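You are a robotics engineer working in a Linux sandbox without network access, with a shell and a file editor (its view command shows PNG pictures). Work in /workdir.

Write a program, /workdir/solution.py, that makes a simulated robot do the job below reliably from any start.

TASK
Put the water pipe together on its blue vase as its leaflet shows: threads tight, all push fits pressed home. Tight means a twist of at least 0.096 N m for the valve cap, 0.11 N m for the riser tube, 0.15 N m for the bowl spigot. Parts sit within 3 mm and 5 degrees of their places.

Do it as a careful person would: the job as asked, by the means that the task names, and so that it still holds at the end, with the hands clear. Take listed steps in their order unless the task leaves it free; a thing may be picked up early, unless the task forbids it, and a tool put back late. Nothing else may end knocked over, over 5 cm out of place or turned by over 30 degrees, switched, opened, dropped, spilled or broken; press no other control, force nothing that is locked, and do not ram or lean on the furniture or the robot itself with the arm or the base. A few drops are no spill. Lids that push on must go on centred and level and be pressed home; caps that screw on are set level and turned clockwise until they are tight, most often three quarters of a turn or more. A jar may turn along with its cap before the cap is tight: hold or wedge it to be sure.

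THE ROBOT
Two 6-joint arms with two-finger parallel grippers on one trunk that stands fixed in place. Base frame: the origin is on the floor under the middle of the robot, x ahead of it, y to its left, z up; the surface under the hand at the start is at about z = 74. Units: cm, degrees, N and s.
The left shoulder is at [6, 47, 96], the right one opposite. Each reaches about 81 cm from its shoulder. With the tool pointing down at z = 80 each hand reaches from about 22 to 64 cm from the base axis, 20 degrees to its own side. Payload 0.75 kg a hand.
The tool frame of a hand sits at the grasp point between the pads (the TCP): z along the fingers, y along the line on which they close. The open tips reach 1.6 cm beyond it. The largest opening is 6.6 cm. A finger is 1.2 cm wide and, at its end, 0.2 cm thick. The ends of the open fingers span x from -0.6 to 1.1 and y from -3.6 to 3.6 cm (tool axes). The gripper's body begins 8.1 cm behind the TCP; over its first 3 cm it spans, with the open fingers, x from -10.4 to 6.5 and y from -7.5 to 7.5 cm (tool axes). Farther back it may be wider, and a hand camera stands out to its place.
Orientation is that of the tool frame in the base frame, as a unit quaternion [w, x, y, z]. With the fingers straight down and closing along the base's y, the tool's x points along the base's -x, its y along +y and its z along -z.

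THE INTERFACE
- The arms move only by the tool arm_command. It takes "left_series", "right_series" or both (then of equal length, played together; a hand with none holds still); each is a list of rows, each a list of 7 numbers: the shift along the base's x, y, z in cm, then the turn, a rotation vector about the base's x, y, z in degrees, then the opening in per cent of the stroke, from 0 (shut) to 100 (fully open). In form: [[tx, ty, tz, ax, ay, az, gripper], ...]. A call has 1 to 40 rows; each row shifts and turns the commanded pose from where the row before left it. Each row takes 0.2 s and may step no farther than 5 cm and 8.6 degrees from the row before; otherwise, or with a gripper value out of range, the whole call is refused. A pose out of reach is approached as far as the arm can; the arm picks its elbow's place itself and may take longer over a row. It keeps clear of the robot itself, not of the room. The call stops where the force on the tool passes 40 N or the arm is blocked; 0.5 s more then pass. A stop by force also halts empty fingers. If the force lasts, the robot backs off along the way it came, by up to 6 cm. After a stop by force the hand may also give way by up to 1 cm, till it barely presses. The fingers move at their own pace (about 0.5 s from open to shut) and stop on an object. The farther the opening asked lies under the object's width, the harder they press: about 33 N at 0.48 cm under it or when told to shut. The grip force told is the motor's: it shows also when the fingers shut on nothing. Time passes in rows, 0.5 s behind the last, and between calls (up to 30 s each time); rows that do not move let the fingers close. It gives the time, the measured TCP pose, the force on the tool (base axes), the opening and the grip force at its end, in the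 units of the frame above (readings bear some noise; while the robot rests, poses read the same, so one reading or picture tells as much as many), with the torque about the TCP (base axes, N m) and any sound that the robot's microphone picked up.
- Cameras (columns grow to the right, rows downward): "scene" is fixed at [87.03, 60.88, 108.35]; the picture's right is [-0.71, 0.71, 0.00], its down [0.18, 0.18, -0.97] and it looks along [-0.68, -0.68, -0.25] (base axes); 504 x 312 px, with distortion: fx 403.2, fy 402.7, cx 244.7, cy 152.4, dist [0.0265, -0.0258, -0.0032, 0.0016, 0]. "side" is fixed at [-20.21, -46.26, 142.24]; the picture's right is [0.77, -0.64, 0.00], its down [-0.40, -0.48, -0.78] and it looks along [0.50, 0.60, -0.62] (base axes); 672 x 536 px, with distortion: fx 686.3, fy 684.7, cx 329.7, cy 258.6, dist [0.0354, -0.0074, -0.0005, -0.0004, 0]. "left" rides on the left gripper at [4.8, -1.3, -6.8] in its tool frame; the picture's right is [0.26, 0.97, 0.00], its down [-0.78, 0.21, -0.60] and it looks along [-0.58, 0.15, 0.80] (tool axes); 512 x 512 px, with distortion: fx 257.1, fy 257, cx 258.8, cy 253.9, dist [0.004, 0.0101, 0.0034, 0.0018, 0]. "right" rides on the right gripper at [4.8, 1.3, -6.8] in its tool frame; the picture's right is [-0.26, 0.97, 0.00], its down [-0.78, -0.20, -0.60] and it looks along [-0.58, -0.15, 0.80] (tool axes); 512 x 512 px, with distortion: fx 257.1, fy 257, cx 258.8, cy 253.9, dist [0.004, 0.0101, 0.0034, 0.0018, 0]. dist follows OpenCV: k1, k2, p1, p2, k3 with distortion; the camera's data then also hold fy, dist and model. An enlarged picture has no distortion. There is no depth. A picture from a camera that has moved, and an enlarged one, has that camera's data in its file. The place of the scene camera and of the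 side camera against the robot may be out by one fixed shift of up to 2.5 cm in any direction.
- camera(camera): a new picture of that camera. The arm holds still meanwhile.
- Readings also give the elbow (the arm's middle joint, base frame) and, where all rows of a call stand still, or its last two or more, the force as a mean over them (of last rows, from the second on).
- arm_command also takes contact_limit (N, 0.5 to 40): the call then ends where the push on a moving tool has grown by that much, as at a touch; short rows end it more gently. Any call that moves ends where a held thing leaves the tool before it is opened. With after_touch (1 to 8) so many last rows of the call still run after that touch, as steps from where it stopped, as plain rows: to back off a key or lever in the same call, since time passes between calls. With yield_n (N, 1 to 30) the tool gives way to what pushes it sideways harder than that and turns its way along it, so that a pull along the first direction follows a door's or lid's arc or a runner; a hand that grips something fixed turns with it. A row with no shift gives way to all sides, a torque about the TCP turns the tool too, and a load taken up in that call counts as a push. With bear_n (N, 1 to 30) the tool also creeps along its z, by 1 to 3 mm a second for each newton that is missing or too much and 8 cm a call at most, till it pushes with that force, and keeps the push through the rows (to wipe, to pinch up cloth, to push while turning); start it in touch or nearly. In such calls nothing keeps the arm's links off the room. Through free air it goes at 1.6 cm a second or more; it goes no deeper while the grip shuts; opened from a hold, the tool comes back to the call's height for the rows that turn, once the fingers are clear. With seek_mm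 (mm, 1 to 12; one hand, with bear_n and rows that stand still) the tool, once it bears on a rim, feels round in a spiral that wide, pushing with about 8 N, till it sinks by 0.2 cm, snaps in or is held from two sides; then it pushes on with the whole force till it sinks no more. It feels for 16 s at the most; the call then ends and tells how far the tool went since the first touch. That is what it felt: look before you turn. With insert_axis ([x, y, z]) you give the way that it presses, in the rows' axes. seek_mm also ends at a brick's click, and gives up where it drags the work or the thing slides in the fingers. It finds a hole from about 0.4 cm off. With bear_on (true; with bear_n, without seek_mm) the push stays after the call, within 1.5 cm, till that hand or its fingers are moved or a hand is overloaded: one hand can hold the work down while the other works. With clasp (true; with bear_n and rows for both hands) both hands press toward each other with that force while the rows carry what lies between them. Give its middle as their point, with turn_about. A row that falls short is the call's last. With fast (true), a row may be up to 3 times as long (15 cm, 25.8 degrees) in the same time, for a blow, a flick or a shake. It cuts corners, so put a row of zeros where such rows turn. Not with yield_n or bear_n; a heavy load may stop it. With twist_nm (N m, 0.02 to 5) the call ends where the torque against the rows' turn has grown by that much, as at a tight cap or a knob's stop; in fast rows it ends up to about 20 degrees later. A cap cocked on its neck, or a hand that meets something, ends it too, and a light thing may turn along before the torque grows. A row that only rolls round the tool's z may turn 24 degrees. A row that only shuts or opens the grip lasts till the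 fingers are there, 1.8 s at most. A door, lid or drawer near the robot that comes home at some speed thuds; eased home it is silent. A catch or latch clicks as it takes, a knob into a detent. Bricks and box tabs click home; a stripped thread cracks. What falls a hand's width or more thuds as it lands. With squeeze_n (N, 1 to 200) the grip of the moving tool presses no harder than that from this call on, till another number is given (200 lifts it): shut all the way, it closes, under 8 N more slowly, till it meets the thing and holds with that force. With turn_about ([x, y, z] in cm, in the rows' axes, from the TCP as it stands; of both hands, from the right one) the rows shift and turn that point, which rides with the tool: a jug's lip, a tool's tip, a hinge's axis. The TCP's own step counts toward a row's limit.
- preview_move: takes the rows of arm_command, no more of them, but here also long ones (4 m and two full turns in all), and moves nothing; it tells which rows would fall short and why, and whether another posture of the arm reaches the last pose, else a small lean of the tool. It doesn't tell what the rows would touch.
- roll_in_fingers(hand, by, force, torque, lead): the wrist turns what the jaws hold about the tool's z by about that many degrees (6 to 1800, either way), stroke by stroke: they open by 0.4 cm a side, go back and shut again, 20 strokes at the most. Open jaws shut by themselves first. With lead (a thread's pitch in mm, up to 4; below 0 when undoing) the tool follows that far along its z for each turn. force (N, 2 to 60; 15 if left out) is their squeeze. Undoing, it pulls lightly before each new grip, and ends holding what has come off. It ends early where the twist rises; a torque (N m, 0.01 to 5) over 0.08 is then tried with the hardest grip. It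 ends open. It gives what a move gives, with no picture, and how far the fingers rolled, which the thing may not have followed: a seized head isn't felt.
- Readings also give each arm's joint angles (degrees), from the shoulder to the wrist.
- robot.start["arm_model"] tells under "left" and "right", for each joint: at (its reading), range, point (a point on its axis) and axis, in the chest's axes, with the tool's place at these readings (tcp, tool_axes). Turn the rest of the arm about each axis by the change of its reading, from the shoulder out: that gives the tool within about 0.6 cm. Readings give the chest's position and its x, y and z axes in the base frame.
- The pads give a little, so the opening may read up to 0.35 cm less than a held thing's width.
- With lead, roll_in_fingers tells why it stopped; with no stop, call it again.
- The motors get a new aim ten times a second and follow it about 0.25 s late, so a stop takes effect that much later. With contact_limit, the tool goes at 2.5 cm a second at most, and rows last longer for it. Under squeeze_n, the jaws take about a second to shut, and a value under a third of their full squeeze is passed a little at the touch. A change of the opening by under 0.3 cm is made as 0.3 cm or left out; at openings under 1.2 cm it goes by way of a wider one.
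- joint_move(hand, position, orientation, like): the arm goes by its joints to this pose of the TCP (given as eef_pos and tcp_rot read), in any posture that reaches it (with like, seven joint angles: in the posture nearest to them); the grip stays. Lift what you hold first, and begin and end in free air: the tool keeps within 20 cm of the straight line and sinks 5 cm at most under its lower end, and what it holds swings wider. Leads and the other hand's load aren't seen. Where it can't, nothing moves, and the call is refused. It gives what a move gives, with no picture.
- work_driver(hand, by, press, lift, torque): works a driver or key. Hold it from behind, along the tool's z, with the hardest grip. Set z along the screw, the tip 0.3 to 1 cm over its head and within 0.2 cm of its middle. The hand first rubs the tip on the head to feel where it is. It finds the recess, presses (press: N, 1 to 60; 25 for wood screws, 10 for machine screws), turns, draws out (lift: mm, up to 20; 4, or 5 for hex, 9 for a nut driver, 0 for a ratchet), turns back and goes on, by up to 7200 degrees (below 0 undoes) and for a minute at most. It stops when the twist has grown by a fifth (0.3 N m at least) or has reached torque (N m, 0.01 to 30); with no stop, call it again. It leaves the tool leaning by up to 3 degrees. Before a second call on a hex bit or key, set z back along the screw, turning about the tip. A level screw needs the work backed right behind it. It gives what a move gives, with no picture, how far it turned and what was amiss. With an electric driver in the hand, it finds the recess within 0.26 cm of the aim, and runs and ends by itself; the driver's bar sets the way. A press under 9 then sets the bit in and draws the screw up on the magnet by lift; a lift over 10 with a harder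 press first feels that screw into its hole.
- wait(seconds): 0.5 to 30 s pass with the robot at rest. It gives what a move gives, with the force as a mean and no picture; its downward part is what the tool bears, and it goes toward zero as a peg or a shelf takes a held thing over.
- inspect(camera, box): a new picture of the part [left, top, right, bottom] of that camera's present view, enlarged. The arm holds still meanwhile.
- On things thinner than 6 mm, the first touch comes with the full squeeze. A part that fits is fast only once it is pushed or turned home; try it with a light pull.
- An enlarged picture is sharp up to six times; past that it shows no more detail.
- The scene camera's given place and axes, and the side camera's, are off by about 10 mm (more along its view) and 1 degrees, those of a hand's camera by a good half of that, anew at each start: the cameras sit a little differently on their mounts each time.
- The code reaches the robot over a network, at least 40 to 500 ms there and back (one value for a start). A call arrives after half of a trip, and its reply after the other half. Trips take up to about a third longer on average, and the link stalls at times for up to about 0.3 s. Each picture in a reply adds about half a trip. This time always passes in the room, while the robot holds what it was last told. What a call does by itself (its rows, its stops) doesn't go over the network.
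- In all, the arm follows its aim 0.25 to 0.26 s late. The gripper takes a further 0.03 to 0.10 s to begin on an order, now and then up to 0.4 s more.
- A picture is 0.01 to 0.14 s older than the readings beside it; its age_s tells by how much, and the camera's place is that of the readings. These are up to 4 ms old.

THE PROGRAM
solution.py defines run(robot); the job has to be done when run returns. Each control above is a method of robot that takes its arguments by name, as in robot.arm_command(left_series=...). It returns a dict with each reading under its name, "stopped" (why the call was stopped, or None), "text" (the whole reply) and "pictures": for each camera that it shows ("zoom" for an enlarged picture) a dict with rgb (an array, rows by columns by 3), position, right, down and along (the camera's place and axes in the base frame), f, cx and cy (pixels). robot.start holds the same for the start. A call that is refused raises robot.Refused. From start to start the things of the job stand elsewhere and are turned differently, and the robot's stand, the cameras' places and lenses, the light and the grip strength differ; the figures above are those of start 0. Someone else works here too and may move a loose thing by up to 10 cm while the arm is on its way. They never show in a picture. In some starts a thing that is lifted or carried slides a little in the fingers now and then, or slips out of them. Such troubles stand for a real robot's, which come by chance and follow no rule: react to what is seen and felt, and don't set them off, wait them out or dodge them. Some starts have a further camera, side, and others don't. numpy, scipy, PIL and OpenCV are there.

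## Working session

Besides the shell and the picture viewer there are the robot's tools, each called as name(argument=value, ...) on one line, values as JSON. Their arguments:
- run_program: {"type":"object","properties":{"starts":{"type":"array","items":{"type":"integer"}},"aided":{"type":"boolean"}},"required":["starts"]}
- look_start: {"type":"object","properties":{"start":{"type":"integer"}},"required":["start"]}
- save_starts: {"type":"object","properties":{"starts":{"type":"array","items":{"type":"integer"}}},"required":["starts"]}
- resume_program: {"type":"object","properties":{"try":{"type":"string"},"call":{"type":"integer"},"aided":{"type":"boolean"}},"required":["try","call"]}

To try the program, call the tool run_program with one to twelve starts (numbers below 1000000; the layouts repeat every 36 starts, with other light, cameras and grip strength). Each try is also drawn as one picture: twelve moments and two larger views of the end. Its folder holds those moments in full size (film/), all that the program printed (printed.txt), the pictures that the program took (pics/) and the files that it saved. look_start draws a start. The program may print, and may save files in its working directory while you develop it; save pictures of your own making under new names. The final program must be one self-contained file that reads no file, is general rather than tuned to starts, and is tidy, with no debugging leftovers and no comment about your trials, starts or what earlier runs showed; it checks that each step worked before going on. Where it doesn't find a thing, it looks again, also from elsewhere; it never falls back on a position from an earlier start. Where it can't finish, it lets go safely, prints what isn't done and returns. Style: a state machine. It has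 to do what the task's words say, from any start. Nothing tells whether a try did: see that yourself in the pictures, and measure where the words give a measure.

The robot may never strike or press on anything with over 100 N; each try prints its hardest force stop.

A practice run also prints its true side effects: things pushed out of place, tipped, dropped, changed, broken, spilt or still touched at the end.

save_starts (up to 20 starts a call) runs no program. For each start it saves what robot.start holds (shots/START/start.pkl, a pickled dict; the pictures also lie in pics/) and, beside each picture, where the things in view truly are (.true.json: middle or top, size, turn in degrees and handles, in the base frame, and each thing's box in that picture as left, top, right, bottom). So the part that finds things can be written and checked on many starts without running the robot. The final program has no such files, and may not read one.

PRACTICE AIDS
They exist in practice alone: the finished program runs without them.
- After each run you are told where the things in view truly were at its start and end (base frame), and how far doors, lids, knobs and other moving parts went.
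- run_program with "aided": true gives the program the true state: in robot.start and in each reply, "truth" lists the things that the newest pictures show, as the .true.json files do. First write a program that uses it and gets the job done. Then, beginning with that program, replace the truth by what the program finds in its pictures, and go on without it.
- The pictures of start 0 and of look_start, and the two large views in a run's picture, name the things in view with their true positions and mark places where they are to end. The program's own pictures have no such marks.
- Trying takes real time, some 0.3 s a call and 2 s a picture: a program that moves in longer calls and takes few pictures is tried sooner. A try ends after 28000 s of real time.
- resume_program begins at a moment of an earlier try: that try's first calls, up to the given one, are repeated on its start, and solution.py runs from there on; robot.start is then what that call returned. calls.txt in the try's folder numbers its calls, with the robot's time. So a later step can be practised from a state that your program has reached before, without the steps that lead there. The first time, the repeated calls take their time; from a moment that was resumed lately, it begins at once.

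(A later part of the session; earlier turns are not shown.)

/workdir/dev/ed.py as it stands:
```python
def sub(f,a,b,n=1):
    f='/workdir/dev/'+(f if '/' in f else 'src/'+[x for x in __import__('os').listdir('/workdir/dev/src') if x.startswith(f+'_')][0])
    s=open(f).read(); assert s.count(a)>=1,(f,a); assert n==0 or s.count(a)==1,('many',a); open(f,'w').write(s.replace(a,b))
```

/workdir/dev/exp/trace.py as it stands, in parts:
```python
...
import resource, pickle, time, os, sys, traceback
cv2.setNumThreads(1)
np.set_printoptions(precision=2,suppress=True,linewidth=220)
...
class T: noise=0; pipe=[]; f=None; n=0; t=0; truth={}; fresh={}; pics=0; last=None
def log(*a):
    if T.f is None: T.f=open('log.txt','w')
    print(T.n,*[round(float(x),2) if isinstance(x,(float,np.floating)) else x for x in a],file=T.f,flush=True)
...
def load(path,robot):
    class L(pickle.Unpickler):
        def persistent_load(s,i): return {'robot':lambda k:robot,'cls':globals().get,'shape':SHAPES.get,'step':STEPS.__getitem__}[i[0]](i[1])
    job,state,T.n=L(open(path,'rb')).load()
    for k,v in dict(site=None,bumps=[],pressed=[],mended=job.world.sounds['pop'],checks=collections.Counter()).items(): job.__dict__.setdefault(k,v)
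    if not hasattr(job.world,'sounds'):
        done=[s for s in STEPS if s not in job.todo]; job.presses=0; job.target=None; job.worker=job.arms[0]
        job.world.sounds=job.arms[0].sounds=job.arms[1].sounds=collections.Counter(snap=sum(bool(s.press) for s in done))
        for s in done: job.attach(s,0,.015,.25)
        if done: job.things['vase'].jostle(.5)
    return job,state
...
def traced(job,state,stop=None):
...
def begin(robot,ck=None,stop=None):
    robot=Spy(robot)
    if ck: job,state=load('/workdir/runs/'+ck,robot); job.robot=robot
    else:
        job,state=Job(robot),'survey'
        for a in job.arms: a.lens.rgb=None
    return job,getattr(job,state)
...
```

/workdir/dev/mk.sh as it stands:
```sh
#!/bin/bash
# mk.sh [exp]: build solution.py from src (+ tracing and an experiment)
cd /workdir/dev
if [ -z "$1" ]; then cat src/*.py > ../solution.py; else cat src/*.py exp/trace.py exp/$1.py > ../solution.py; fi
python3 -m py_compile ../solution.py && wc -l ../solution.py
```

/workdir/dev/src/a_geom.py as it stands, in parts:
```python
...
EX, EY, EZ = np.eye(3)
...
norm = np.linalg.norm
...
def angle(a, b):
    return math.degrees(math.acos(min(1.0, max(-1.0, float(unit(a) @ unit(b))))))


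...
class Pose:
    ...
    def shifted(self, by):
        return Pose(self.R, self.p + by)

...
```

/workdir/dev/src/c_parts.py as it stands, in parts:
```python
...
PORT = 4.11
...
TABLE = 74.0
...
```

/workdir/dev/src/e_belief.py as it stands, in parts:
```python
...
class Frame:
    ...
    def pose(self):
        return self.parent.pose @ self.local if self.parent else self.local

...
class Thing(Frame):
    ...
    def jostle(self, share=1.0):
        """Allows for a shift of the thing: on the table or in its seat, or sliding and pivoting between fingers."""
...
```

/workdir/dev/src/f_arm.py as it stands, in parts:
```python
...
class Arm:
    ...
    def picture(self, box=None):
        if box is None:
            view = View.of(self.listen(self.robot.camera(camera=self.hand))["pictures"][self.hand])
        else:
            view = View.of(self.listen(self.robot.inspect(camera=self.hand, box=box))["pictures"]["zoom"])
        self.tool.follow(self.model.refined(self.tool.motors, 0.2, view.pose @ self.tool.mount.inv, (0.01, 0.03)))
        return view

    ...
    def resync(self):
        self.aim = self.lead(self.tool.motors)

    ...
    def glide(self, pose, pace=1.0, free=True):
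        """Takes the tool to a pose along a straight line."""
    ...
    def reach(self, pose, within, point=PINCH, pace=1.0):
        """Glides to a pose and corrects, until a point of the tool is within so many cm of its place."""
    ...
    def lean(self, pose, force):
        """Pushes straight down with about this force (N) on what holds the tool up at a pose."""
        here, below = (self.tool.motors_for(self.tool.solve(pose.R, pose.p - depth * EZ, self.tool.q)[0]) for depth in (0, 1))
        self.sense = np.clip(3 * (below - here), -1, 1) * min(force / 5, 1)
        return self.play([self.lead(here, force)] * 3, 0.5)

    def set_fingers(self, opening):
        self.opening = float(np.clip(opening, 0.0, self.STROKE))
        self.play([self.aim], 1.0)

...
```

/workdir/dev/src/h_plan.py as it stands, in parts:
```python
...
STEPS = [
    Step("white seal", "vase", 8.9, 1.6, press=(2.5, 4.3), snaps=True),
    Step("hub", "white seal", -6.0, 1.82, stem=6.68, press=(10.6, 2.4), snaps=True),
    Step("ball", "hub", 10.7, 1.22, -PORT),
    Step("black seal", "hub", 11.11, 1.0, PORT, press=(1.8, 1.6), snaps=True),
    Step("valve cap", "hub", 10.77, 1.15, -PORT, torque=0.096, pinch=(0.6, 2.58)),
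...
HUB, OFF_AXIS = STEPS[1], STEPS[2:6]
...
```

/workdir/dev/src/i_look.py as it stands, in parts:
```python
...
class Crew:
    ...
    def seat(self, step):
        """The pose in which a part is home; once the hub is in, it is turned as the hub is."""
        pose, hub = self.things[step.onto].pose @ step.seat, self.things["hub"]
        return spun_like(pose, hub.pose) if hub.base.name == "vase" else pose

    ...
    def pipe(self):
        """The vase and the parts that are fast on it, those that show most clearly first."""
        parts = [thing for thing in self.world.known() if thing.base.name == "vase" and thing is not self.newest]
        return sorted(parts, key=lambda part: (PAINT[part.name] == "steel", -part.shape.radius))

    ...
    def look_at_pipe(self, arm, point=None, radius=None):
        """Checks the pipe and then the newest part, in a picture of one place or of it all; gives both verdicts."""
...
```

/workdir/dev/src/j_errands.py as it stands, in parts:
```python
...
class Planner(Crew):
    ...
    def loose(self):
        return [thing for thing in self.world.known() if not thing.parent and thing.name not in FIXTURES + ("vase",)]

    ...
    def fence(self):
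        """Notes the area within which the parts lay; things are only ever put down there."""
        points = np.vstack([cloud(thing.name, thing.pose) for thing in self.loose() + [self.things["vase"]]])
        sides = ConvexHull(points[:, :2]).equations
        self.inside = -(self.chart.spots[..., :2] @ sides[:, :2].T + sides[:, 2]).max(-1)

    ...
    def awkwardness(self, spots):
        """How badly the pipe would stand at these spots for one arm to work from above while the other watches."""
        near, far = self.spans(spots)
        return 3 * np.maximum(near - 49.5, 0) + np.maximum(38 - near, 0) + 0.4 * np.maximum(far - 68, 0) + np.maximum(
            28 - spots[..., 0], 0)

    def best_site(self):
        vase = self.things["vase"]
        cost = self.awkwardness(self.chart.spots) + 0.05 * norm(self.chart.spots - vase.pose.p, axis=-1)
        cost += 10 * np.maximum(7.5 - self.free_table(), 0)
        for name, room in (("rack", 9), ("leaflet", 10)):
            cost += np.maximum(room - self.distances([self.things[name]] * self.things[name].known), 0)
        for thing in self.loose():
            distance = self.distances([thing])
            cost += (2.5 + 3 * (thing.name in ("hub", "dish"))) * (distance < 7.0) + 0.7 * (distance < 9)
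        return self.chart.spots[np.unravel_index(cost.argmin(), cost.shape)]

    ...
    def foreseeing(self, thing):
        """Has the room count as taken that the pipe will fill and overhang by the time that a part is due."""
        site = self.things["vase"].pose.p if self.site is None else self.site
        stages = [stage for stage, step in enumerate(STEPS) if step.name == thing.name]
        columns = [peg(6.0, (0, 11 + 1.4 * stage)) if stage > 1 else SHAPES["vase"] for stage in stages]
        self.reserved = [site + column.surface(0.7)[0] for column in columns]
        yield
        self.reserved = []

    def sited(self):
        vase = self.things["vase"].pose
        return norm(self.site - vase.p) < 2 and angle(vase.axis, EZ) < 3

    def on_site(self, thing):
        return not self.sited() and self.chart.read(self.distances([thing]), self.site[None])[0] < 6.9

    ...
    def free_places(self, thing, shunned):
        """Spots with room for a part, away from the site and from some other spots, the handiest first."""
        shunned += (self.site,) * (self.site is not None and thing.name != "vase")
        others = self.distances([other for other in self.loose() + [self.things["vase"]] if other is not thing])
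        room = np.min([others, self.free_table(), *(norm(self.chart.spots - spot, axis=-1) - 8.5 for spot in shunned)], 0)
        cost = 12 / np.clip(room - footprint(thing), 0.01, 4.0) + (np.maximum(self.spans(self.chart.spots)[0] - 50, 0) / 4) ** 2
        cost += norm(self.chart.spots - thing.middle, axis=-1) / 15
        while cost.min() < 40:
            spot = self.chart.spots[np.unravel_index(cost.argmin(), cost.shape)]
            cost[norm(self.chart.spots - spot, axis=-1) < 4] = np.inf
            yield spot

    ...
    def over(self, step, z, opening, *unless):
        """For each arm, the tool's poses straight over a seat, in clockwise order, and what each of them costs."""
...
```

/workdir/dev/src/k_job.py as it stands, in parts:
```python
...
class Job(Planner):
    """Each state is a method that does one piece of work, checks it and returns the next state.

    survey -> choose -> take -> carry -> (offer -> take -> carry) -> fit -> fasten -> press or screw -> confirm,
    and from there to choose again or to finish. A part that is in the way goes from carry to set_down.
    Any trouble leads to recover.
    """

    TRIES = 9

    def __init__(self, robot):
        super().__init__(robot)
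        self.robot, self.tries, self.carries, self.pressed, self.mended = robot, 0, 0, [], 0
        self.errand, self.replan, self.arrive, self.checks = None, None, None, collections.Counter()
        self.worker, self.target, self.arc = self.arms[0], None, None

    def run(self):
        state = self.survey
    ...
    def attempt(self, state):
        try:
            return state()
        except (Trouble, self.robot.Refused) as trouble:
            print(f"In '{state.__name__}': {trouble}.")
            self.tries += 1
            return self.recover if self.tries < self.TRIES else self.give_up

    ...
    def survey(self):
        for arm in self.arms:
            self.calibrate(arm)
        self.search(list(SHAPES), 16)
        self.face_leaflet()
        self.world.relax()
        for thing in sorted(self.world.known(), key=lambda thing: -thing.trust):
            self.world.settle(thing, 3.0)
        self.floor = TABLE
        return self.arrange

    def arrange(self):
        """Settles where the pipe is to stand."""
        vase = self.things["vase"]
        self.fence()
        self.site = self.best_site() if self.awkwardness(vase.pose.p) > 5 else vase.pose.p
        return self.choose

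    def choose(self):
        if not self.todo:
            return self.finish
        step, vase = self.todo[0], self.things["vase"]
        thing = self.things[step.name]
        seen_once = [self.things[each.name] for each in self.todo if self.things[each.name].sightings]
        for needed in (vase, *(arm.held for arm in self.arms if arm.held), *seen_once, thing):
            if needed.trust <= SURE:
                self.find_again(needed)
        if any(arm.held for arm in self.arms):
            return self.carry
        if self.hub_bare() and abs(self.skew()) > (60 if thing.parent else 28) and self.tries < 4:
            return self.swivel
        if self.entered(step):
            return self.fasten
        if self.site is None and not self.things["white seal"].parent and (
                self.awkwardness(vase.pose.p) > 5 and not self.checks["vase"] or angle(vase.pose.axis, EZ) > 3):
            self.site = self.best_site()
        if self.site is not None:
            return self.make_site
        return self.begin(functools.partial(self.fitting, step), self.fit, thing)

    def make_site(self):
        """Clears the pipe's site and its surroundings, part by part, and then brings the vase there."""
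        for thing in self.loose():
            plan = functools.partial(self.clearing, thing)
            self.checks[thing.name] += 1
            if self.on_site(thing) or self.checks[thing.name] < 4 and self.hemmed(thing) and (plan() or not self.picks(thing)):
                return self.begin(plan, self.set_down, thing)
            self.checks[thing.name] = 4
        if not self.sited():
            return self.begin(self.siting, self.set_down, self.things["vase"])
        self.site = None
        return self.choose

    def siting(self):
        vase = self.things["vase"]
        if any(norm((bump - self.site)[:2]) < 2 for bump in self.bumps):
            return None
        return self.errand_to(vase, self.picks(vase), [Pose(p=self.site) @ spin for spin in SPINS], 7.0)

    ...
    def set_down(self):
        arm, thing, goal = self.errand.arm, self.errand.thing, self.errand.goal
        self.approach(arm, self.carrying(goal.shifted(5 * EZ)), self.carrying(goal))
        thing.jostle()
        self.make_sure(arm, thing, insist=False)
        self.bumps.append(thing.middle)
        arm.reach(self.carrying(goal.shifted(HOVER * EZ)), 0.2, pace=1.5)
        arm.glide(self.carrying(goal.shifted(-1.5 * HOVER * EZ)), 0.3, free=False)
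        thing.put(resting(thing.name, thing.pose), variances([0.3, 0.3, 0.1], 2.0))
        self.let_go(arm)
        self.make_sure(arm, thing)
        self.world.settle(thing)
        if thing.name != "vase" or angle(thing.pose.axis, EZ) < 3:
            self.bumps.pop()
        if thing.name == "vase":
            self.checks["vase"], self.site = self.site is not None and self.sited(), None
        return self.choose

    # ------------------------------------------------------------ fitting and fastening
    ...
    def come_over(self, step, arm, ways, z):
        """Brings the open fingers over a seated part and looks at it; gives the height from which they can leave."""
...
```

```bash
cd /workdir/dev; for s in 32 0 21 35 29 28 12; do echo == $s; grep "pipe .*\] -\?[0-9.]* t" ../runs/038_start$s/log.txt | sed -e 's/pipe.*\[ *[-0-9.]* *[-0-9.]* *\] *-\?[0-9]* //' | awk '{k=$(NF-2)" "$NF; if(k!=p) printf "%s | ", $0; p=k}' | tr -s ' '; echo; done; W=130 ./rg 038_start32 568 580 | grep -v "pipe\|STATE"; W=130 ./rg 038_start32 799 822 | grep -v "STATE"; for s in 29 12 28; do echo == $s; grep "heard\| Z " ../runs/038_start$s/log.txt | tail -7 | sed -e 's/\[[^]]*\] F /F/; s/ w .*{/ {/; s/ball [^ ]* //; s/valve [^ ]* //; s/colla [^ ]* //; s/bead [^ ]* //; s/dish [^ ]* //; s/riser [^ ]* //' | awk '{k=$0; sub(/^[0-9]+/,"",k); if(k!=p) print; p=k}' | cut -c1-200; done
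```

```text
== 32
126 [38.5, -12.4, 79.2] -93.0 t0 | 145 [38.5, -12.4, 79.3] -93.0 t0 | 147 [38.5, -12.4, 79.2] -93.0 t0 | 219 [38.5, -12.4, 83.0] -179.0 t0 | 321 [38.7, -12.5, 83.1] 121.0 t0 | 333 [38.7, -12.5, 83.0] 121.0 t0 | 531 [38.7, -12.8, 83.1] 121.0 t0 | 544 [38.8, -12.8, 83.0] 121.0 t0 | 591 [38.6, -12.4, 83.1] 118.0 t0 | 611 [38.6, -12.3, 83.1] 118.0 t2 | 614 [38.6, -12.4, 83.1] 118.0 t0 | 813 [38.7, -12.5, 83.0] 118.0 t0 | 830 [38.7, -12.5, 83.1] 119.0 t0 | 973 [38.8, -12.5, 83.1] 119.0 t1 | 976 [38.7, -12.5, 83.1] 119.0 t0 | 1102 [38.8, -12.7, 83.1] 119.0 t1 | 1125 [38.8, -12.7, 83.1] 118.0 t0 | 1183 [38.8, -12.7, 83.0] 118.0 t0 | 
== 0
339 [36.2, -14.9, 79.2] -119.0 t0 | 352 [36.2, -14.9, 79.3] -119.0 t0 | 354 [36.4, -14.8, 79.2] -119.0 t0 | 435 [36.4, -14.8, 83.0] 11.0 t0 | 742 [35.5, -14.5, 83.1] 117.0 t0 | 754 [35.5, -14.5, 83.0] 117.0 t0 | 
== 21
136 [41.8, -12.4, 79.2] 13.0 t0 | 225 [41.8, -12.4, 83.0] 61.0 t0 | 321 [42.0, -12.7, 83.1] 121.0 t0 | 334 [42.0, -12.8, 83.0] 121.0 t0 | 544 [42.2, -12.9, 83.1] 122.0 t0 | 556 [42.2, -13.0, 83.0] 122.0 t0 | 1061 [41.9, -13.0, 83.0] 121.0 t1 | 1079 [41.9, -13.0, 83.0] 121.0 t0 | 
== 35
164 [41.9, -12.8, 79.2] -11.0 t0 | 182 [41.9, -12.8, 79.3] -11.0 t0 | 185 [41.9, -12.8, 79.2] -11.0 t0 | 267 [41.9, -12.8, 83.0] 61.0 t0 | 561 [41.3, -12.9, 83.1] 119.0 t0 | 572 [41.3, -12.9, 83.0] 119.0 t0 | 
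== 29
269 [40.3, 16.1, 79.2] -151.0 t0 | 284 [40.3, 16.1, 79.3] -151.0 t0 | 286 [40.3, 16.1, 79.2] -151.0 t0 | 288 [40.3, 16.2, 79.3] -151.0 t0 | 290 [40.3, 16.2, 79.2] -151.0 t0 | 355 [40.3, 16.1, 83.0] -76.0 t0 | 694 [40.7, 16.6, 83.1] -122.0 t0 | 707 [40.7, 16.6, 83.0] -122.0 t0 | 1322 [40.7, 17.1, 83.0] -123.0 t1 | 1325 [40.8, 17.1, 83.0] -123.0 t0 | 
== 28
151 [37.8, 8.0, 79.2] -170.0 t0 | 236 [37.8, 8.0, 83.0] 135.0 t0 | 320 [38.1, 8.1, 83.1] -123.0 t0 | 329 [38.1, 8.1, 83.0] -123.0 t0 | 526 [38.3, 8.2, 83.1] -126.0 t0 | 537 [38.3, 8.2, 83.0] -126.0 t0 | 
== 12
218 [40.7, -11.8, 79.2] -97.0 t0 | 295 [40.8, -11.9, 79.3] -98.0 t1 | 298 [40.8, -11.8, 79.2] -98.0 t0 | 320 [40.8, -11.8, 83.0] 59.0 t0 | 594 [40.6, -12.2, 83.1] 120.0 t0 | 607 [40.6, -12.2, 83.0] 120.0 t0 | 
568 l 4 [37.47 -12.18 92.57] F [1.2 -1.6 4.4] w 0.87 31.3 miss [0.2 -0.4 2.8]
569 l riser None 0.58 0.17 -1 [39.34 -13.45 93.34] t0.5 loc [3.24 -0.02 1.41] TRUE [38.7 -12.8 93.4] t1
570 r riser ok 0.68 0.73 1 [39.37 -13.46 93.33] t0.4 loc [3.25 -0.02 1.44] TRUE [38.7 -12.8 93.4] t1
571 l 5 [37.49 -12.16 92.61] F [-2.2 5.7 9.2] w 0.87 31.2 miss [0.8 -0.8 5.2]
572 l 4 [37.47 -12.18 92.57] F [-0.4 0.7 9.7] w 0.87 30.9 miss [0.4 -0.6 4.8]
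572 PRINT In 'fit': the left hand met something on its way.
573 l 5 [37.13 -11.76 92.44] F [3.8 -6.8 -5.3] w 0.87 31.4 {'heard': 'pop'} miss [-2.3 2.7 -18.6]
573 ERRAND left riser 5.09 [37.82 2.5 84.16] [0.01 2.96] tilts 81.29 68.87
574 l 29 [33.51 1.99 84.28] F [1.8 -1.5 2.3] w 0.87 31.3 
575 Z ball 87.6/88.3/89.1 white 83.0/84.3/85.5 hub 77.0/83.1/89.1 valve 87.7/88.7/89.7 black 88.1/89.0/89.9 hose 88.7/90.7/92.8 ri
575 l riser ok 0.57 0.65 0 [35. 0.24 84.01] t64.4 loc [3.17 0.02 1.59] TRUE [34.1 0.9 84.1] t64
575 ERRAND right riser 2.6 fit [0. 6.6] tilts 68.87 12.37
576 r 40 [31.43 -7.05 86.73] F [1.2 2.1 2.7] w 2.55 0.1 
577 r 6 [31.41 -7.07 86.7] F [0.8 -0.6 2.1] w 2.55 0.1 
578 Z ball 87.6/88.3/89.1 white 83.0/84.3/85.5 hub 77.0/83.1/89.1 valve 87.7/88.7/89.7 black 88.1/89.0/89.9 hose 88.7/90.7/92.8 ri
578 r riser ok 0.66 0.89 2 [34.95 0.33 83.83] t65.2 loc [3.1 0.01 1.57] TRUE [34.0 1.1 83.9] t65
579 r 7 [32.86 -4.78 85.49] F [-1.9 -3. 2.2] w 2.55 0.0 miss [-0. -0.1 0.4]
580 r riser ok 0.65 0.92 0 [34.92 0.35 83.75] t65.2 loc [3.11 -0.02 1.57] TRUE [34.0 1.1 83.8] t65
799 l 8 [33.56 -4.74 88.72] F [2.9 -5.3 -4.3] w 3.67 0.1 miss [0.7 -1.1 0.4]
800 r 32 [38.65 -13.01 100.98] F [1.9 1.9 -0.3] w 3.67 0.1 
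801 pipe vas77 val63 bla69 hub59 hos50 [39.34 -13.17] 117 [38.7 -12.6 83.1] 118.0 t0
801 r riser ok 0.63 1.0 4 [39.35 -13.21 91.85] t0.2 loc [0. -0.02 10.74] TRUE [38.7 -12.6 91.9] t0
802 r 8 [38.79 -13.21 98.5] F [-0.1 1.7 1.2] w 1.68 0.1 miss [0.5 -0. -1.3]
803 r 22 [38.82 -13.13 91.23] F [1. 0.4 8.1] w 1.68 0.0 miss [0.6 0.3 0.3]
804 r 3 [38.83 -13.11 91.21] F [2.8 1.9 11.3] w 1.68 0.8 
805 r 4 [38.8 -13.13 91.12] F [0.4 -0.6 13.6] w 1.68 0.4 
806 r 5 [38.8 -13.13 91.13] F [-0.1 0.6 21.6] w 1.68 0.1 
807 r 4 [38.81 -13.14 91.13] F [1.9 1.6 29.8] w 1.68 0.3 
808 r 4 [38.8 -13.15 91.13] F [2.3 2.3 35.3] w 1.68 0.0 
809 r 11 [38.8 -13.11 91.12] F [-0.8 -0.1 1.3] w 1.68 0.5 
810 r 16 [38.74 -13.26 101.14] F [2.1 2.4 -0.5] w 1.68 0.1 miss [0.1 -0. 0.5]
811 l 33 [28.18 43.92 110.83] F [0.4 -0.3 -3.6] w 3.67 0.0 
812 r 17 [36.84 -9.73 96.91] F [-1.8 -1.5 0.8] w 3.47 0.0 
813 pipe vas78 bla59 hub55 hos?43 [39.34 -13.12] 116 [38.7 -12.5 83.0] 118.0 t0
813 r riser ok 0.64 1.0 1 [39.35 -13.16 91.84] t0.3 loc [0. -0.03 10.73] TRUE [38.7 -12.5 91.8] t0
814 r hose spigot ok 0.57 1.0 3 [37.5 -9.51 90.61] t0.2 loc [0.01 -0.01 0.51] TRUE [36.8 -8.9 90.6] t0
815 r 5 [36.98 -9.46 95.31] F [0. 0.2 2.6] w 0.0 24.1 miss [0.7 1.1 1.1]
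816 r 6 [36.88 -9.64 95.03] F [7.5 6.7 -0.1] w 0.0 23.9 miss [-0.2 -0.6 -1.8]
817 r 5 [36.85 -9.58 94.76] F [2.5 2.7 1.6] w 0.0 24.3 miss [-0.7 0. 0.5]
818 r 4 [36.79 -9.63 94.56] F [0.9 0.5 5.7] w 0.0 24.2 
819 r 4 [36.81 -9.63 94.56] F [-0.3 1. 10.9] w 0.0 24.4 
820 r 4 [36.79 -9.59 94.55] F [0.4 1.3 18.7] w 0.0 24.6 
821 r 4 [36.51 -9.28 94.5] F [-1.4 1.6 21.6] w 0.0 23.9 
822 r 4 [36.46 -9.27 94.5] F [-2.6 -0.2 26.8] w 0.0 24.3 
== 29
1259    . arm_ l 4  F[ 0.5 -1.  19.9] Mz -0.04 {'heard': 'snap, pop'}
1265   Z white 82.9/84.1/85.4 hub 76.9/83.0/89.0 black 88.0/88.9/89.8 hose  88.5/90.6/92.6 bowl  95.1/96.5/97.9 orang 96.4/97.4/98.4
1290 PRINT The orange seal sits in its place, but one of the push fits was not heard to snap home.
1334    . arm_ l 4  F[ 3.8 -2.1 19.3] Mz 0.0 {'heard': 'snap'}
1337   Z white 82.9/84.1/85.4 hub 76.9/83.0/89.0 black 88.0/88.9/89.8 hose  88.5/90.6/92.6 bowl  95.1/96.5/97.9 orang 96.4/97.4/98.4 head 97.2/99.8/102.4
== 12
1197    . arm_ r 4  F[ 0.1  0.5 22.6] Mz -0.04 {'heard': 'snap'}
1200   Z white 82.9/84.2/85.4 hub 76.9/83.0/89.0 black 88.0/88.9/89.8 hose  88.5/90.6/92.6 bowl  95.1/96.5/97.9 orang 96.4/97.4/98.4
1261    . arm_ r 3  F[ 4.7  4.5 18.3] Mz 0.0 {'heard': 'snap, pop'}
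1262    . arm_ r 9  F[-0.2 -0.7 -1.9] Mz 0.04 {'heard': 'snap'}
1266   Z white 82.9/84.1/85.4 hub 76.9/83.0/89.0 black 88.0/88.9/89.8 hose  88.5/90.6/92.6 bowl  95.1/96.5/97.9 orang 96.4/97.4/98.4 head 97.2/99.8/102.5
1278   Z white 82.9/84.1/85.4 hub 76.9/83.0/89.0 black 88.0/88.9/89.8 hose  88.5/90.6/92.6 bowl  95.1/96.5/97.9 orang 96.4/97.4/98.4 head 97.2/99.8/102.4
== 28
1032   Z white 82.9/84.2/85.4 hub 76.9/83.0/89.0 black 88.0/88.9/89.8 hose  88.5/90.6/92.6 bowl  95.1/96.5/97.9
1034    . arm_ r 1  F[-1.2 -0.1  0.8] Mz 0.01 {'heard': 'snap'}
1038   Z white 82.9/84.1/85.4 hub 76.9/83.0/89.0 black 88.0/88.9/89.8 hose  88.5/90.6/92.6 bowl  95.1/96.5/97.9
1098    . arm_ l 4  F[ 0.7 -0.9 20.4] Mz 0.02 {'heard': 'snap'}
1101   Z white 82.9/84.1/85.4 hub 76.9/83.0/89.0 black 88.0/88.9/89.8 hose  88.5/90.6/92.6 bowl  95.1/96.5/97.9 orang 96.4/97.4/98.4
```

```bash
cd /workdir/dev; cat > /tmp/e3.py <<'E'
import sys; sys.path.insert(0,'/workdir/dev')
from ed import sub
sub('k','''    TRIES = 9
''','''    TRIES, STATES = 9, 150
''')
sub('k','''        self.worker, self.target, self.arc = self.arms[0], None, None
''','''        self.worker, self.target, self.arc, self.ready, self.states = self.arms[0], None, None, False, 0
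''')
sub('k','''        try:
            return state()
''','''        """Runs a state; each of the leaflet's steps may take only so many tries and so many states."""
        self.states += 1
        try:
            return self.give_up if self.states == self.STATES else state()
''')
sub('k','''        self.floor = TABLE
        return self.arrange
''','''        self.floor = TABLE
        self.fence()
        return self.arrange
''')
sub('k','''        vase = self.things["vase"]
        self.fence()
        self.site = self.best_site() if self.awkwardness(vase.pose.p) > 5 else vase.pose.p
''','''        self.site, self.ready = self.things["vase"].pose.p, False
        if self.awkwardness(self.site) > 5 or self.bumped() or not self.sited():
            self.site = self.best_site()
''')
sub('k','''        if self.site is None and not self.things["white seal"].parent and (
                self.awkwardness(vase.pose.p) > 5 and not self.checks["vase"] or angle(vase.pose.axis, EZ) > 3):
            self.site = self.best_site()
        if self.site is not None:
            return self.make_site
''','''        if not self.ready:
            return self.make_site
        if not self.sited() and step is STEPS[0]:
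            return self.arrange
        self.site = vase.pose.p
''')
sub('k','''        self.site = None
        return self.choose

    def siting''','''        self.ready, self.tries = True, self.tries // 2
        return self.choose

    def siting''')
sub('k','''        if any(norm((bump - self.site)[:2]) < 2 for bump in self.bumps):
''','''        if self.bumped():
''')
sub('k','''        if thing.name == "vase":
            self.checks["vase"], self.site = self.site is not None and self.sited(), None
        return self.choose
''','''        return self.choose
''')
sub('k','''        for thing in self.loose():
            plan =''','''        if self.bumped():
            return self.arrange
        for thing in self.loose():
            plan =''')
sub('j','''    def on_site(self, thing):''','''    def bumped(self):
        """Whether a thing has met something unseen on being put down at the site."""
        return any(norm((bump - self.site)[:2]) < 2 for bump in self.bumps)

    def on_site(self, thing):''')
sub('j','''        site = self.things["vase"].pose.p if self.site is None else self.site
''','')
sub('j','[site + column.surface','[self.site + column.surface')
sub('j','(self.site is not None and thing.name != "vase")','(thing.name != "vase")')
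sub('exp/trace.py','cv2.setNumThreads(1)','cv2.setNumThreads(1); resource.setrlimit(resource.RLIMIT_CPU,(1200,1200))')
sub('exp/trace.py',"dict(site=None,","dict(ready=job.__dict__.get('site') is None,states=0,")
sub('exp/trace.py',"    if not hasattr(job.world,'sounds'):","    if job.__dict__.get('site') is None: job.site=job.things['vase'].pose.p\n    if not hasattr(job.world,'sounds'):")
E
python3 /tmp/e3.py; cat > exp/pop.py <<'E'
def run(robot):
    j,st=begin(robot); traced(j,st,lambda j,s: j.todo[0].name=='ball')
    if j.todo[0].name!='ball': return
    def Z(tag,arm):
        arm.picture(); log('EXP',tag,*[f"{n[:5]} {t['foot_top_z'][0]}/{t['centre'][2]}/{t['foot_top_z'][1]}" for n,t in T.fresh.items() if n in('vase','white seal','hub')])
    cost,arm,way=min(((c,a,w) for a,ws,cs in j.over(HUB,9.6,6.6,*j.pipe()) for w,c in zip(ws,cs) if abs(w.R[1,1])>.99),key=first)
    arm.opening=4; j.come_over(HUB,arm,[way],9.6)
    tool=lambda x,z: j.seat(HUB)@way.shifted([x,0,z-9.6])
    def relook():
        arm.opening=6; arm.glide(tool(0,15)); j.things['vase'].jostle(.5); j.look_at_pipe(arm)
    def press(x,z,op,tag):
        arm.opening=op; arm.reach(tool(x,13),.1); arm.glide(tool(x,z+.05),.4,free=False); out=[]
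        for f in (8,13,18,23,28,34,40):
            arm.lean(tool(x,z+arm.tool.pose.p[2]-tool(x,z).p[2]),f); out.append(f"{arm.force[2]:.0f}N {10*(arm.tool.pose.p[2]-tool(x,z).p[2]):.1f} {T.last.get('heard') or ''}")
            if arm.force[2]>30: break
        arm.lean(arm.tool.pose,0); out.append(T.last.get('heard') or ''); arm.glide(tool(x,13.5)); relook(); Z(tag+' '+'|'.join(out),arm)
    def pull(tag):
        arm.opening=6.6; arm.reach(tool(0,9.6),.12); arm.set_fingers(0); p=arm.tool.pose; s=dict(j.world.sounds)
        arm.glide(p.shifted(1.8*EZ),.3,free=False); Z(f'  PULL {tag} {arm.force[2]} {T.last.get("heard")}',arm)
        arm.glide(p.shifted(-.1*EZ),.3,free=False); arm.resync(); arm.set_fingers(6.6); relook(); Z(f'  after {s==dict(j.world.sounds)}',arm)
    pull('home0')
    for k in range(5):
        press(PORT,12.11,1.9,f'off{k}')
        if k in(0,3): pull('popped')
        press(0,10.6,2.4,f'axis{k}')
        if k in(1,2,4): pull('home')
E
./mk.sh pop; timeout 200 ./d36 3 6
```

```text
2881 ../solution.py
3 82s [ 47. -21.] down 2 tug 1 offer 3 ['riser 38', 'riser 22'] []
6 35s [ 41. -14.] down 0 tug 0 offer 1 [] []
```

run_program(starts=[2,6,13], aided=true)

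```text
start 2: the program ran to its end; ended at 819 s after 432 calls; force stops 0; side effects: none; picture: runs/039_start2/film.png
truly, at the start (base frame, cm): water pipe vase middle [41.9, 16.9, 79.2], turned -88.0 degrees; valve ball middle [43.5, 35.5, 76.8], turned -90.0 degrees; brass collar middle [40.5, 3.6, 75.3], turned 40.0 degrees; green stem bead middle [40.3, -4.6, 75.5], turned 65.0 degrees; coal dish middle [56.8, -2.5, 74.8], turned 167.0 degrees; coal lid middle [28.2, 4.3, 75.6], turned -64.0 degrees; large white seal middle [32.1, 33.8, 75.2], turned -135.0 degrees; water pipe hub middle [55.9, 27.2, 76.6], turned -4.0 degrees; valve cap middle [39.6, 37.3, 75.0], turned -4.0 degrees; small black seal middle [57.0, 34.0, 74.9], turned -1.0 degrees; hose spigot middle [25.6, -3.4, 74.9], turned -114.0 degrees; riser tube middle [26.6, 14.6, 75.0], turned 90.0 degrees; bowl spigot middle [32.1, 26.5, 75.4], turned -6.0 degrees; orange bowl seal middle [25.5, 20.5, 75.0], turned -13.0 degrees; clay pipe head middle [55.1, 14.1, 76.6], turned 130.0 degrees; dome stud middle [32.9, 61.6, 76.8], turned -90.0 degrees
truly, at the end (base frame, cm): water pipe vase middle [40.4, 17.6, 79.2], turned -87.0 degrees; valve ball middle [43.5, 35.5, 76.8], turned -90.0 degrees; brass collar middle [40.5, 3.6, 75.3], turned 40.0 degrees; green stem bead middle [40.3, -4.6, 75.5], turned 65.0 degrees; coal dish middle [56.8, -2.5, 74.8], turned 167.0 degrees; coal lid middle [28.2, 4.3, 75.6], turned -64.0 degrees; large white seal middle [40.4, 17.6, 84.2], turned -58.0 degrees; water pipe hub middle [40.4, 17.6, 83.0], turned -70.0 degrees; valve cap middle [39.6, 37.3, 75.0], turned -4.0 degrees; small black seal middle [57.0, 34.0, 74.9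], turned -1.0 degrees; hose spigot middle [25.6, -3.4, 74.9], turned -114.0 degrees; riser tube middle [26.6, 14.6, 75.0], turned 90.0 degrees; bowl spigot middle [32.1, 26.5, 75.4], turned -6.0 degrees; orange bowl seal middle [25.5, 20.5, 75.0], turned -13.0 degrees; clay pipe head middle [55.1, 14.1, 76.6], turned 130.0 degrees; water pipe leaflet middle [77.2, 17.9, 87.3], turned -93.0 degrees

start 6: the program ran to its end; ended at 977 s after 490 calls; force stops 0; side effects: none; picture: runs/039_start6/film.png
truly, at the start (base frame, cm): water pipe vase middle [40.8, -13.7, 79.2], turned -88.0 degrees; valve ball middle [38.5, 5.5, 76.8], turned -90.0 degrees; brass collar middle [57.4, -13.8, 75.3], turned 17.0 degrees; green stem bead middle [35.8, -40.1, 75.5], turned -179.0 degrees; coal dish middle [53.2, -31.2, 74.8], turned 87.0 degrees; coal lid middle [39.1, -26.6, 75.6], turned -111.0 degrees; large white seal middle [48.1, -2.7, 75.2], turned 95.0 degrees; water pipe hub middle [50.0, 9.4, 76.6], turned 72.0 degrees; valve cap middle [55.7, -4.0, 75.0], turned -15.0 degrees; small black seal middle [53.1, 19.0, 74.9], turned -11.0 degrees; hose spigot middle [24.7, -38.2, 74.9], turned -95.0 degrees; riser tube middle [22.6, -17.3, 75.0], turned 115.0 degrees; bowl spigot middle [27.5, 15.9, 75.4], turned -9.0 degrees; orange bowl seal middle [42.4, -35.4, 75.0], turned -72.0 degrees; clay pipe head middle [26.9, -29.3, 76.6], turned -14.0 degrees; oak cap rail middle [40.5, 24.9, 75.3], turned 0.0 degrees
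truly, at the end (base frame, cm): water pipe vase middle [39.0, -15.9, 79.2], turned -87.0 degrees; valve ball middle [38.5, 5.5, 76.8], turned -90.0 degrees; brass collar middle [57.4, -13.8, 75.3], turned 17.0 degrees; green stem bead middle [35.8, -40.1, 75.5], turned -179.0 degrees; coal dish middle [53.2, -31.2, 74.8], turned 87.0 degrees; coal lid middle [39.1, -26.6, 75.6], turned -111.0 degrees; large white seal middle [39.0, -15.9, 84.2], turned 70.0 degrees; water pipe hub middle [39.0, -15.9, 83.0], turned 27.0 degrees; valve cap middle [55.7, -4.0, 75.0], turned -15.0 degrees; small black seal middle [53.1, 19.0, 74.9], turned -11.0 degrees; hose spigot middle [24.7, -38.2, 74.9], turned -95.0 degrees; riser tube middle [27.9, 2.2, 78.2], turned -138.0 degrees; bowl spigot middle [27.5, 15.9, 75.4], turned -9.0 degrees; orange bowl seal middle [42.4, -35.4, 75.0], turned -72.0 degrees; clay pipe head middle [26.9, -29.3, 76.6], turned -14.0 degrees; dome stud middle [23.1, 43.0, 76.8], turned -90.0 degrees

start 13: the program ran to its end; ended at 873 s after 520 calls; force stops 1, the hardest at 40 N; side effects: none; picture: runs/039_start13/film.png
truly, at the start (base frame, cm): water pipe vase middle [50.4, -7.2, 79.2], turned -63.0 degrees; valve ball middle [38.5, 5.5, 76.8], turned -90.0 degrees; brass collar middle [25.0, -30.9, 75.3], turned 133.0 degrees; green stem bead middle [41.0, -29.9, 75.5], turned 95.0 degrees; coal dish middle [51.3, -27.4, 74.8], turned 4.0 degrees; coal lid middle [22.7, -39.1, 75.6], turned -117.0 degrees; large white seal middle [32.2, 0.6, 75.2], turned -174.0 degrees; water pipe hub middle [46.4, 11.5, 76.6], turned -125.0 degrees; valve cap middle [25.5, -1.5, 75.0], turned 97.0 degrees; small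 black seal middle [41.6, 18.5, 74.9], turned 124.0 degrees; hose spigot middle [42.6, -39.7, 74.9], turned 104.0 degrees; riser tube middle [32.8, -19.2, 75.0], turned 31.0 degrees; bowl spigot middle [33.2, -9.6, 75.4], turned 172.0 degrees; orange bowl seal middle [21.8, -18.4, 75.0], turned -122.0 degrees; clay pipe head middle [32.5, -37.3, 76.6], turned -102.0 degrees; oak cap rail middle [40.5, 24.9, 75.3], turned 0.0 degrees
truly, at the end (base frame, cm): water pipe vase middle [40.8, -12.9, 79.2], turned -60.0 degrees; valve ball middle [38.5, 5.5, 76.8], turned -90.0 degrees; brass collar middle [25.0, -30.9, 75.3], turned 133.0 degrees; green stem bead middle [41.0, -29.9, 75.5], turned 95.0 degrees; coal dish middle [51.3, -27.4, 74.8], turned 4.0 degrees; coal lid middle [22.7, -39.1, 75.6], turned -117.0 degrees; large white seal middle [40.8, -12.9, 84.2], turned 166.0 degrees; water pipe hub middle [40.8, -12.9, 83.0], turned 59.0 degrees; valve cap middle [25.5, -1.5, 75.0], turned 97.0 degrees; small black seal middle [41.6, 18.5, 74.9], turned 124.0 degrees; hose spigot middle [42.6, -39.7, 74.9], turned 104.0 degrees; riser tube middle [32.8, -19.2, 75.0], turned 31.0 degrees; bowl spigot middle [33.2, -9.6, 75.4], turned 172.0 degrees; orange bowl seal middle [21.8, -18.4, 75.0], turned -122.0 degrees; clay pipe head middle [32.5, -37.3, 76.6], turned -102.0 degrees; water pipe leaflet middle [71.3, -15.8, 87.3], turned -90.0 degrees
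```

```bash
cd /workdir/dev; for s in 2 6 13; do echo == $s; grep "EXP\|PRINT" ../runs/039_start$s/log.txt | cut -c1-210 | sed 's/EXP //'; done
```

```text
== 2
184 PRINT In 'fit': the right hand met something on its way.
238   PULL home0 -12.0 None vase 74.3/79.8/85.3 white 83.4/84.7/86.1 hub 77.3/83.6/89.8
243   after True vase 74.0/79.2/84.5 white 82.9/84.2/85.4 hub 76.9/83.0/89.0
257 off0 2N -1.8 |12N -2.0 |12N -2.0 |16N -2.0 |24N -1.9 |27N -1.9 |34N -1.9 | vase 74.0/79.2/84.5 white 82.9/84.2/85.4 hub 76.9/83.0/89.0
261   PULL popped -11.2 None vase 74.3/79.8/85.4 white 83.4/84.7/86.1 hub 77.3/83.5/89.8
266   after True vase 74.0/79.2/84.5 white 82.9/84.2/85.4 hub 76.9/83.0/89.0
280 axis0 15N -0.9 |14N -0.9 |18N -0.9 |22N -0.9 |28N -0.9 |34N -0.9 | vase 74.0/79.2/84.5 white 82.9/84.2/85.4 hub 76.9/83.0/89.0
294 off1 2N -1.5 |11N -2.2 |13N -2.1 |19N -2.3 |24N -2.4 |31N -2.2 | vase 74.0/79.2/84.5 white 82.9/84.2/85.4 hub 76.9/83.0/89.0
308 axis1 10N -1.0 |11N -1.1 |12N -1.1 |17N -1.1 |20N -1.0 |26N -1.0 |34N -1.0 | vase 74.0/79.2/84.5 white 82.9/84.2/85.4 hub 76.9/83.0/89.0
313   PULL home -13.0 None vase 74.1/79.6/85.1 white 83.2/84.5/85.9 hub 77.1/83.3/89.5
318   after True vase 74.0/79.2/84.5 white 82.9/84.2/85.4 hub 76.9/83.0/89.0
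332 off2 1N -2.0 |10N -2.5 |11N -2.7 |16N -2.6 |24N -2.5 |30N -2.5 | vase 74.0/79.2/84.5 white 82.9/84.2/85.4 hub 76.9/83.0/89.0
346 axis2 4N -1.2 |11N -1.2 |13N -1.3 |17N -1.2 |20N -1.2 |28N -1.3 |36N -1.3 | vase 74.0/79.2/84.5 white 82.9/84.2/85.4 hub 76.9/83.0/89.0
351   PULL home -12.9 None vase 74.1/79.6/85.1 white 83.1/84.5/85.8 hub 77.1/83.3/89.5
356   after True vase 74.0/79.2/84.5 white 82.9/84.2/85.4 hub 76.9/83.0/89.0
370 off3 3N -1.3 |8N -2.7 |11N -2.6 |15N -2.7 |23N -2.7 |29N -2.9 |34N -2.9 | vase 74.0/79.2/84.5 white 82.9/84.2/85.4 hub 76.9/83.0/89.0
374   PULL popped -11.3 None vase 74.3/79.9/85.4 white 83.4/84.8/86.1 hub 77.3/83.6/89.8
379   after True vase 74.0/79.2/84.5 white 82.9/84.2/85.4 hub 76.9/83.0/89.0
394 axis3 5N -1.5 |10N -1.6 |15N -1.6 |18N -1.4 |26N -1.5 |29N -1.5 |36N -1.5 | vase 74.0/79.2/84.5 white 82.9/84.2/85.4 hub 76.9/83.0/89.0
409 off4 2N -1.3 |10N -2.9 |14N -3.0 |19N -3.0 |23N -3.0 |28N -3.0 |34N -3.0 | vase 74.0/79.2/84.5 white 82.9/84.2/85.4 hub 76.9/83.0/89.0
422 axis4 9N -1.8 |9N -1.8 |14N -1.8 |19N -1.8 |25N -1.8 |31N -1.9 | vase 74.0/79.2/84.5 white 82.9/84.2/85.4 hub 76.9/83.0/89.0
427   PULL home -13.3 None vase 74.3/79.9/85.4 white 83.4/84.8/86.1 hub 77.3/83.6/89.8
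432   after True vase 74.0/79.2/84.5 white 82.9/84.2/85.4 hub 76.9/83.0/89.0
== 6
293   PULL home0 -10.8 None vase 74.6/80.0/85.5 white 83.6/84.9/86.3 hub 77.5/83.7/89.9
298   after True vase 74.0/79.2/84.5 white 82.9/84.2/85.4 hub 76.9/83.0/89.0
312 off0 6N -0.2 |8N -0.3 |16N -0.4 |18N -0.4 |22N -0.5 |31N -0.7 | vase 74.0/79.2/84.5 white 82.9/84.2/85.4 hub 76.9/83.0/89.0
316   PULL popped -11.1 None vase 74.4/79.8/85.3 white 83.4/84.7/86.1 hub 77.3/83.5/89.7
321   after True vase 74.0/79.2/84.5 white 82.9/84.2/85.4 hub 76.9/83.0/89.0
335 axis0 10N 0.2 |10N 0.2 |13N -0.1 |17N -0.2 |22N -0.2 |27N -0.2 |35N -0.2 | vase 74.0/79.2/84.5 white 82.9/84.2/85.4 hub 76.9/83.0/89.0
349 off1 2N -0.7 |10N -0.7 |10N -0.8 |19N -0.9 |19N -1.0 |32N -1.3 | vase 74.0/79.2/84.5 white 82.9/84.2/85.4 hub 76.9/83.0/89.0
362 axis1 9N 0.2 |9N 0.2 |15N 0.0 |17N 0.1 |23N 0.0 |32N -0.2 | vase 74.0/79.2/84.5 white 82.9/84.2/85.4 hub 76.9/83.0/89.0
366   PULL home -11.6 None vase 74.4/79.9/85.3 white 83.5/84.8/86.1 hub 77.4/83.6/89.8
371   after True vase 74.0/79.2/84.5 white 82.9/84.2/85.4 hub 76.9/83.0/89.0
385 off2 10N -1.2 |10N -1.2 |15N -1.2 |18N -1.2 |21N -1.4 |27N -1.6 |32N -1.4 | vase 74.0/79.2/84.5 white 82.9/84.2/85.4 hub 76.9/83.0/89.0
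399 axis2 6N -0.1 |12N -0.0 |14N 0.3 |16N 0.2 |23N -0.1 |30N -0.1 |33N -0.1 | vase 74.0/79.2/84.5 white 82.9/84.2/85.4 hub 76.9/83.0/89.0
404   PULL home -11.8 None vase 74.1/79.6/85.1 white 83.2/84.5/85.9 hub 77.1/83.4/89.6
409   after True vase 74.0/79.2/84.5 white 82.9/84.2/85.4 hub 76.9/83.0/89.0
427 off3 3N -0.7 |7N -0.9 |12N -0.9 |18N -1.0 |23N -1.0 |24N -1.0 |34N -1.2 | vase 74.0/79.2/84.5 white 82.9/84.2/85.4 hub 76.9/83.0/89.0
433   PULL popped -13.8 None vase 74.2/79.7/85.1 white 83.2/84.6/85.9 hub 77.2/83.4/89.6
438   after True vase 74.0/79.2/84.5 white 82.9/84.2/85.4 hub 76.9/83.0/89.0
452 axis3 6N -0.6 |10N -0.7 |16N -0.7 |17N -0.8 |22N -0.8 |32N -1.0 | vase 74.0/79.2/84.5 white 82.9/84.2/85.4 hub 76.9/83.0/89.0
465 off4 2N -1.7 |8N -1.7 |11N -1.9 |18N -2.0 |22N -1.9 |31N -2.0 | vase 74.0/79.2/84.5 white 82.9/84.2/85.4 hub 76.9/83.0/89.0
480 axis4 9N -0.3 |10N -0.5 |14N -0.6 |17N -0.7 |23N -0.8 |26N -0.6 |35N -0.9 | vase 74.0/79.2/84.5 white 82.9/84.2/85.4 hub 76.9/83.0/89.0
485   PULL home -12.2 None vase 74.3/79.9/85.4 white 83.4/84.8/86.1 hub 77.4/83.6/89.8
490   after True vase 74.0/79.2/84.5 white 82.9/84.2/85.4 hub 76.9/83.0/89.0
== 13
322   PULL home0 -11.5 None vase 74.6/80.0/85.5 white 83.6/84.9/86.3 hub 77.6/83.8/89.9
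327   after True vase 74.0/79.2/84.5 white 82.9/84.2/85.4 hub 76.9/83.0/89.0
341 off0 2N -1.3 |12N -1.5 |15N -1.7 |18N -1.8 |22N -1.8 |28N -1.8 |36N -2.0 | vase 74.0/79.2/84.5 white 82.9/84.2/85.4 hub 76.9/83.0/89.0
345   PULL popped -12.0 None vase 74.1/79.5/85.0 white 83.1/84.5/85.8 hub 77.1/83.3/89.5
350   after True vase 74.0/79.2/84.5 white 82.9/84.2/85.4 hub 76.9/83.0/89.0
365 axis0 12N -0.6 |8N -0.7 |14N -0.4 |18N -0.7 |22N -0.6 |29N -0.8 |34N -0.8 | vase 74.0/79.2/84.5 white 82.9/84.2/85.4 hub 76.9/83.0/89.0
380 off1 6N -1.8 |9N -1.9 |10N -2.0 |18N -2.0 |22N -2.1 |24N -2.1 |32N -2.4 | vase 74.0/79.2/84.5 white 82.9/84.2/85.4 hub 76.9/83.0/89.0
394 axis1 6N -0.6 |9N -0.6 |13N -0.7 |19N -0.7 |23N -1.0 |30N -1.1 |35N -1.1 | vase 74.0/79.2/84.5 white 82.9/84.2/85.4 hub 76.9/83.0/89.0
399   PULL home -12.9 None vase 74.2/79.5/84.9 white 83.1/84.5/85.8 hub 77.1/83.3/89.4
404   after True vase 74.0/79.2/84.5 white 82.9/84.2/85.4 hub 76.9/83.0/89.0
420 off2 3N -1.4 |6N -2.1 |13N -2.1 |17N -2.1 |21N -2.3 |27N -2.4 |35N -2.7 | vase 74.0/79.2/84.5 white 82.9/84.2/85.4 hub 76.9/83.0/89.0
434 axis2 9N -0.8 |11N -0.7 |15N -1.0 |19N -1.0 |23N -1.1 |31N -1.2 | vase 74.0/79.2/84.5 white 82.9/84.2/85.4 hub 76.9/83.0/89.0
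439   PULL home -11.8 None vase 74.4/79.8/85.2 white 83.4/84.7/86.0 hub 77.3/83.5/89.7
444   after True vase 74.0/79.2/84.5 white 82.9/84.2/85.4 hub 76.9/83.0/89.0
457 off3 6N -2.3 |6N -2.3 |14N -2.5 |18N -2.4 |24N -2.7 |30N -2.6 | vase 74.0/79.2/84.5 white 82.9/84.2/85.4 hub 76.9/83.0/89.0
461   PULL popped -11.6 None vase 74.5/79.9/85.4 white 83.5/84.8/86.2 hub 77.4/83.6/89.9
466   after True vase 74.0/79.2/84.5 white 82.9/84.2/85.4 hub 76.9/83.0/89.0
481 axis3 10N -0.8 |11N -0.8 |13N -0.9 |18N -1.0 |22N -1.2 |29N -1.2 |2N -0.8 | vase 74.0/79.2/84.5 white 82.9/84.2/85.4 hub 76.9/83.0/89.0
494 off4 5N -2.5 |8N -2.5 |16N -2.6 |19N -2.8 |23N -2.9 |31N -2.8 | vase 74.0/79.2/84.5 white 82.9/84.2/85.4 hub 76.9/83.0/89.0
510 axis4 4N -0.8 |11N -0.9 |12N -1.0 |15N -1.0 |23N -1.2 |27N -1.5 |34N -1.5 | vase 74.0/79.2/84.5 white 82.9/84.2/85.4 hub 76.9/83.0/89.0
515   PULL home -13.2 None vase 74.2/79.7/85.1 white 83.2/84.6/85.9 hub 77.2/83.4/89.6
520   after True vase 74.0/79.2/84.5 white 82.9/84.2/85.4 hub 76.9/83.0/89.0
```

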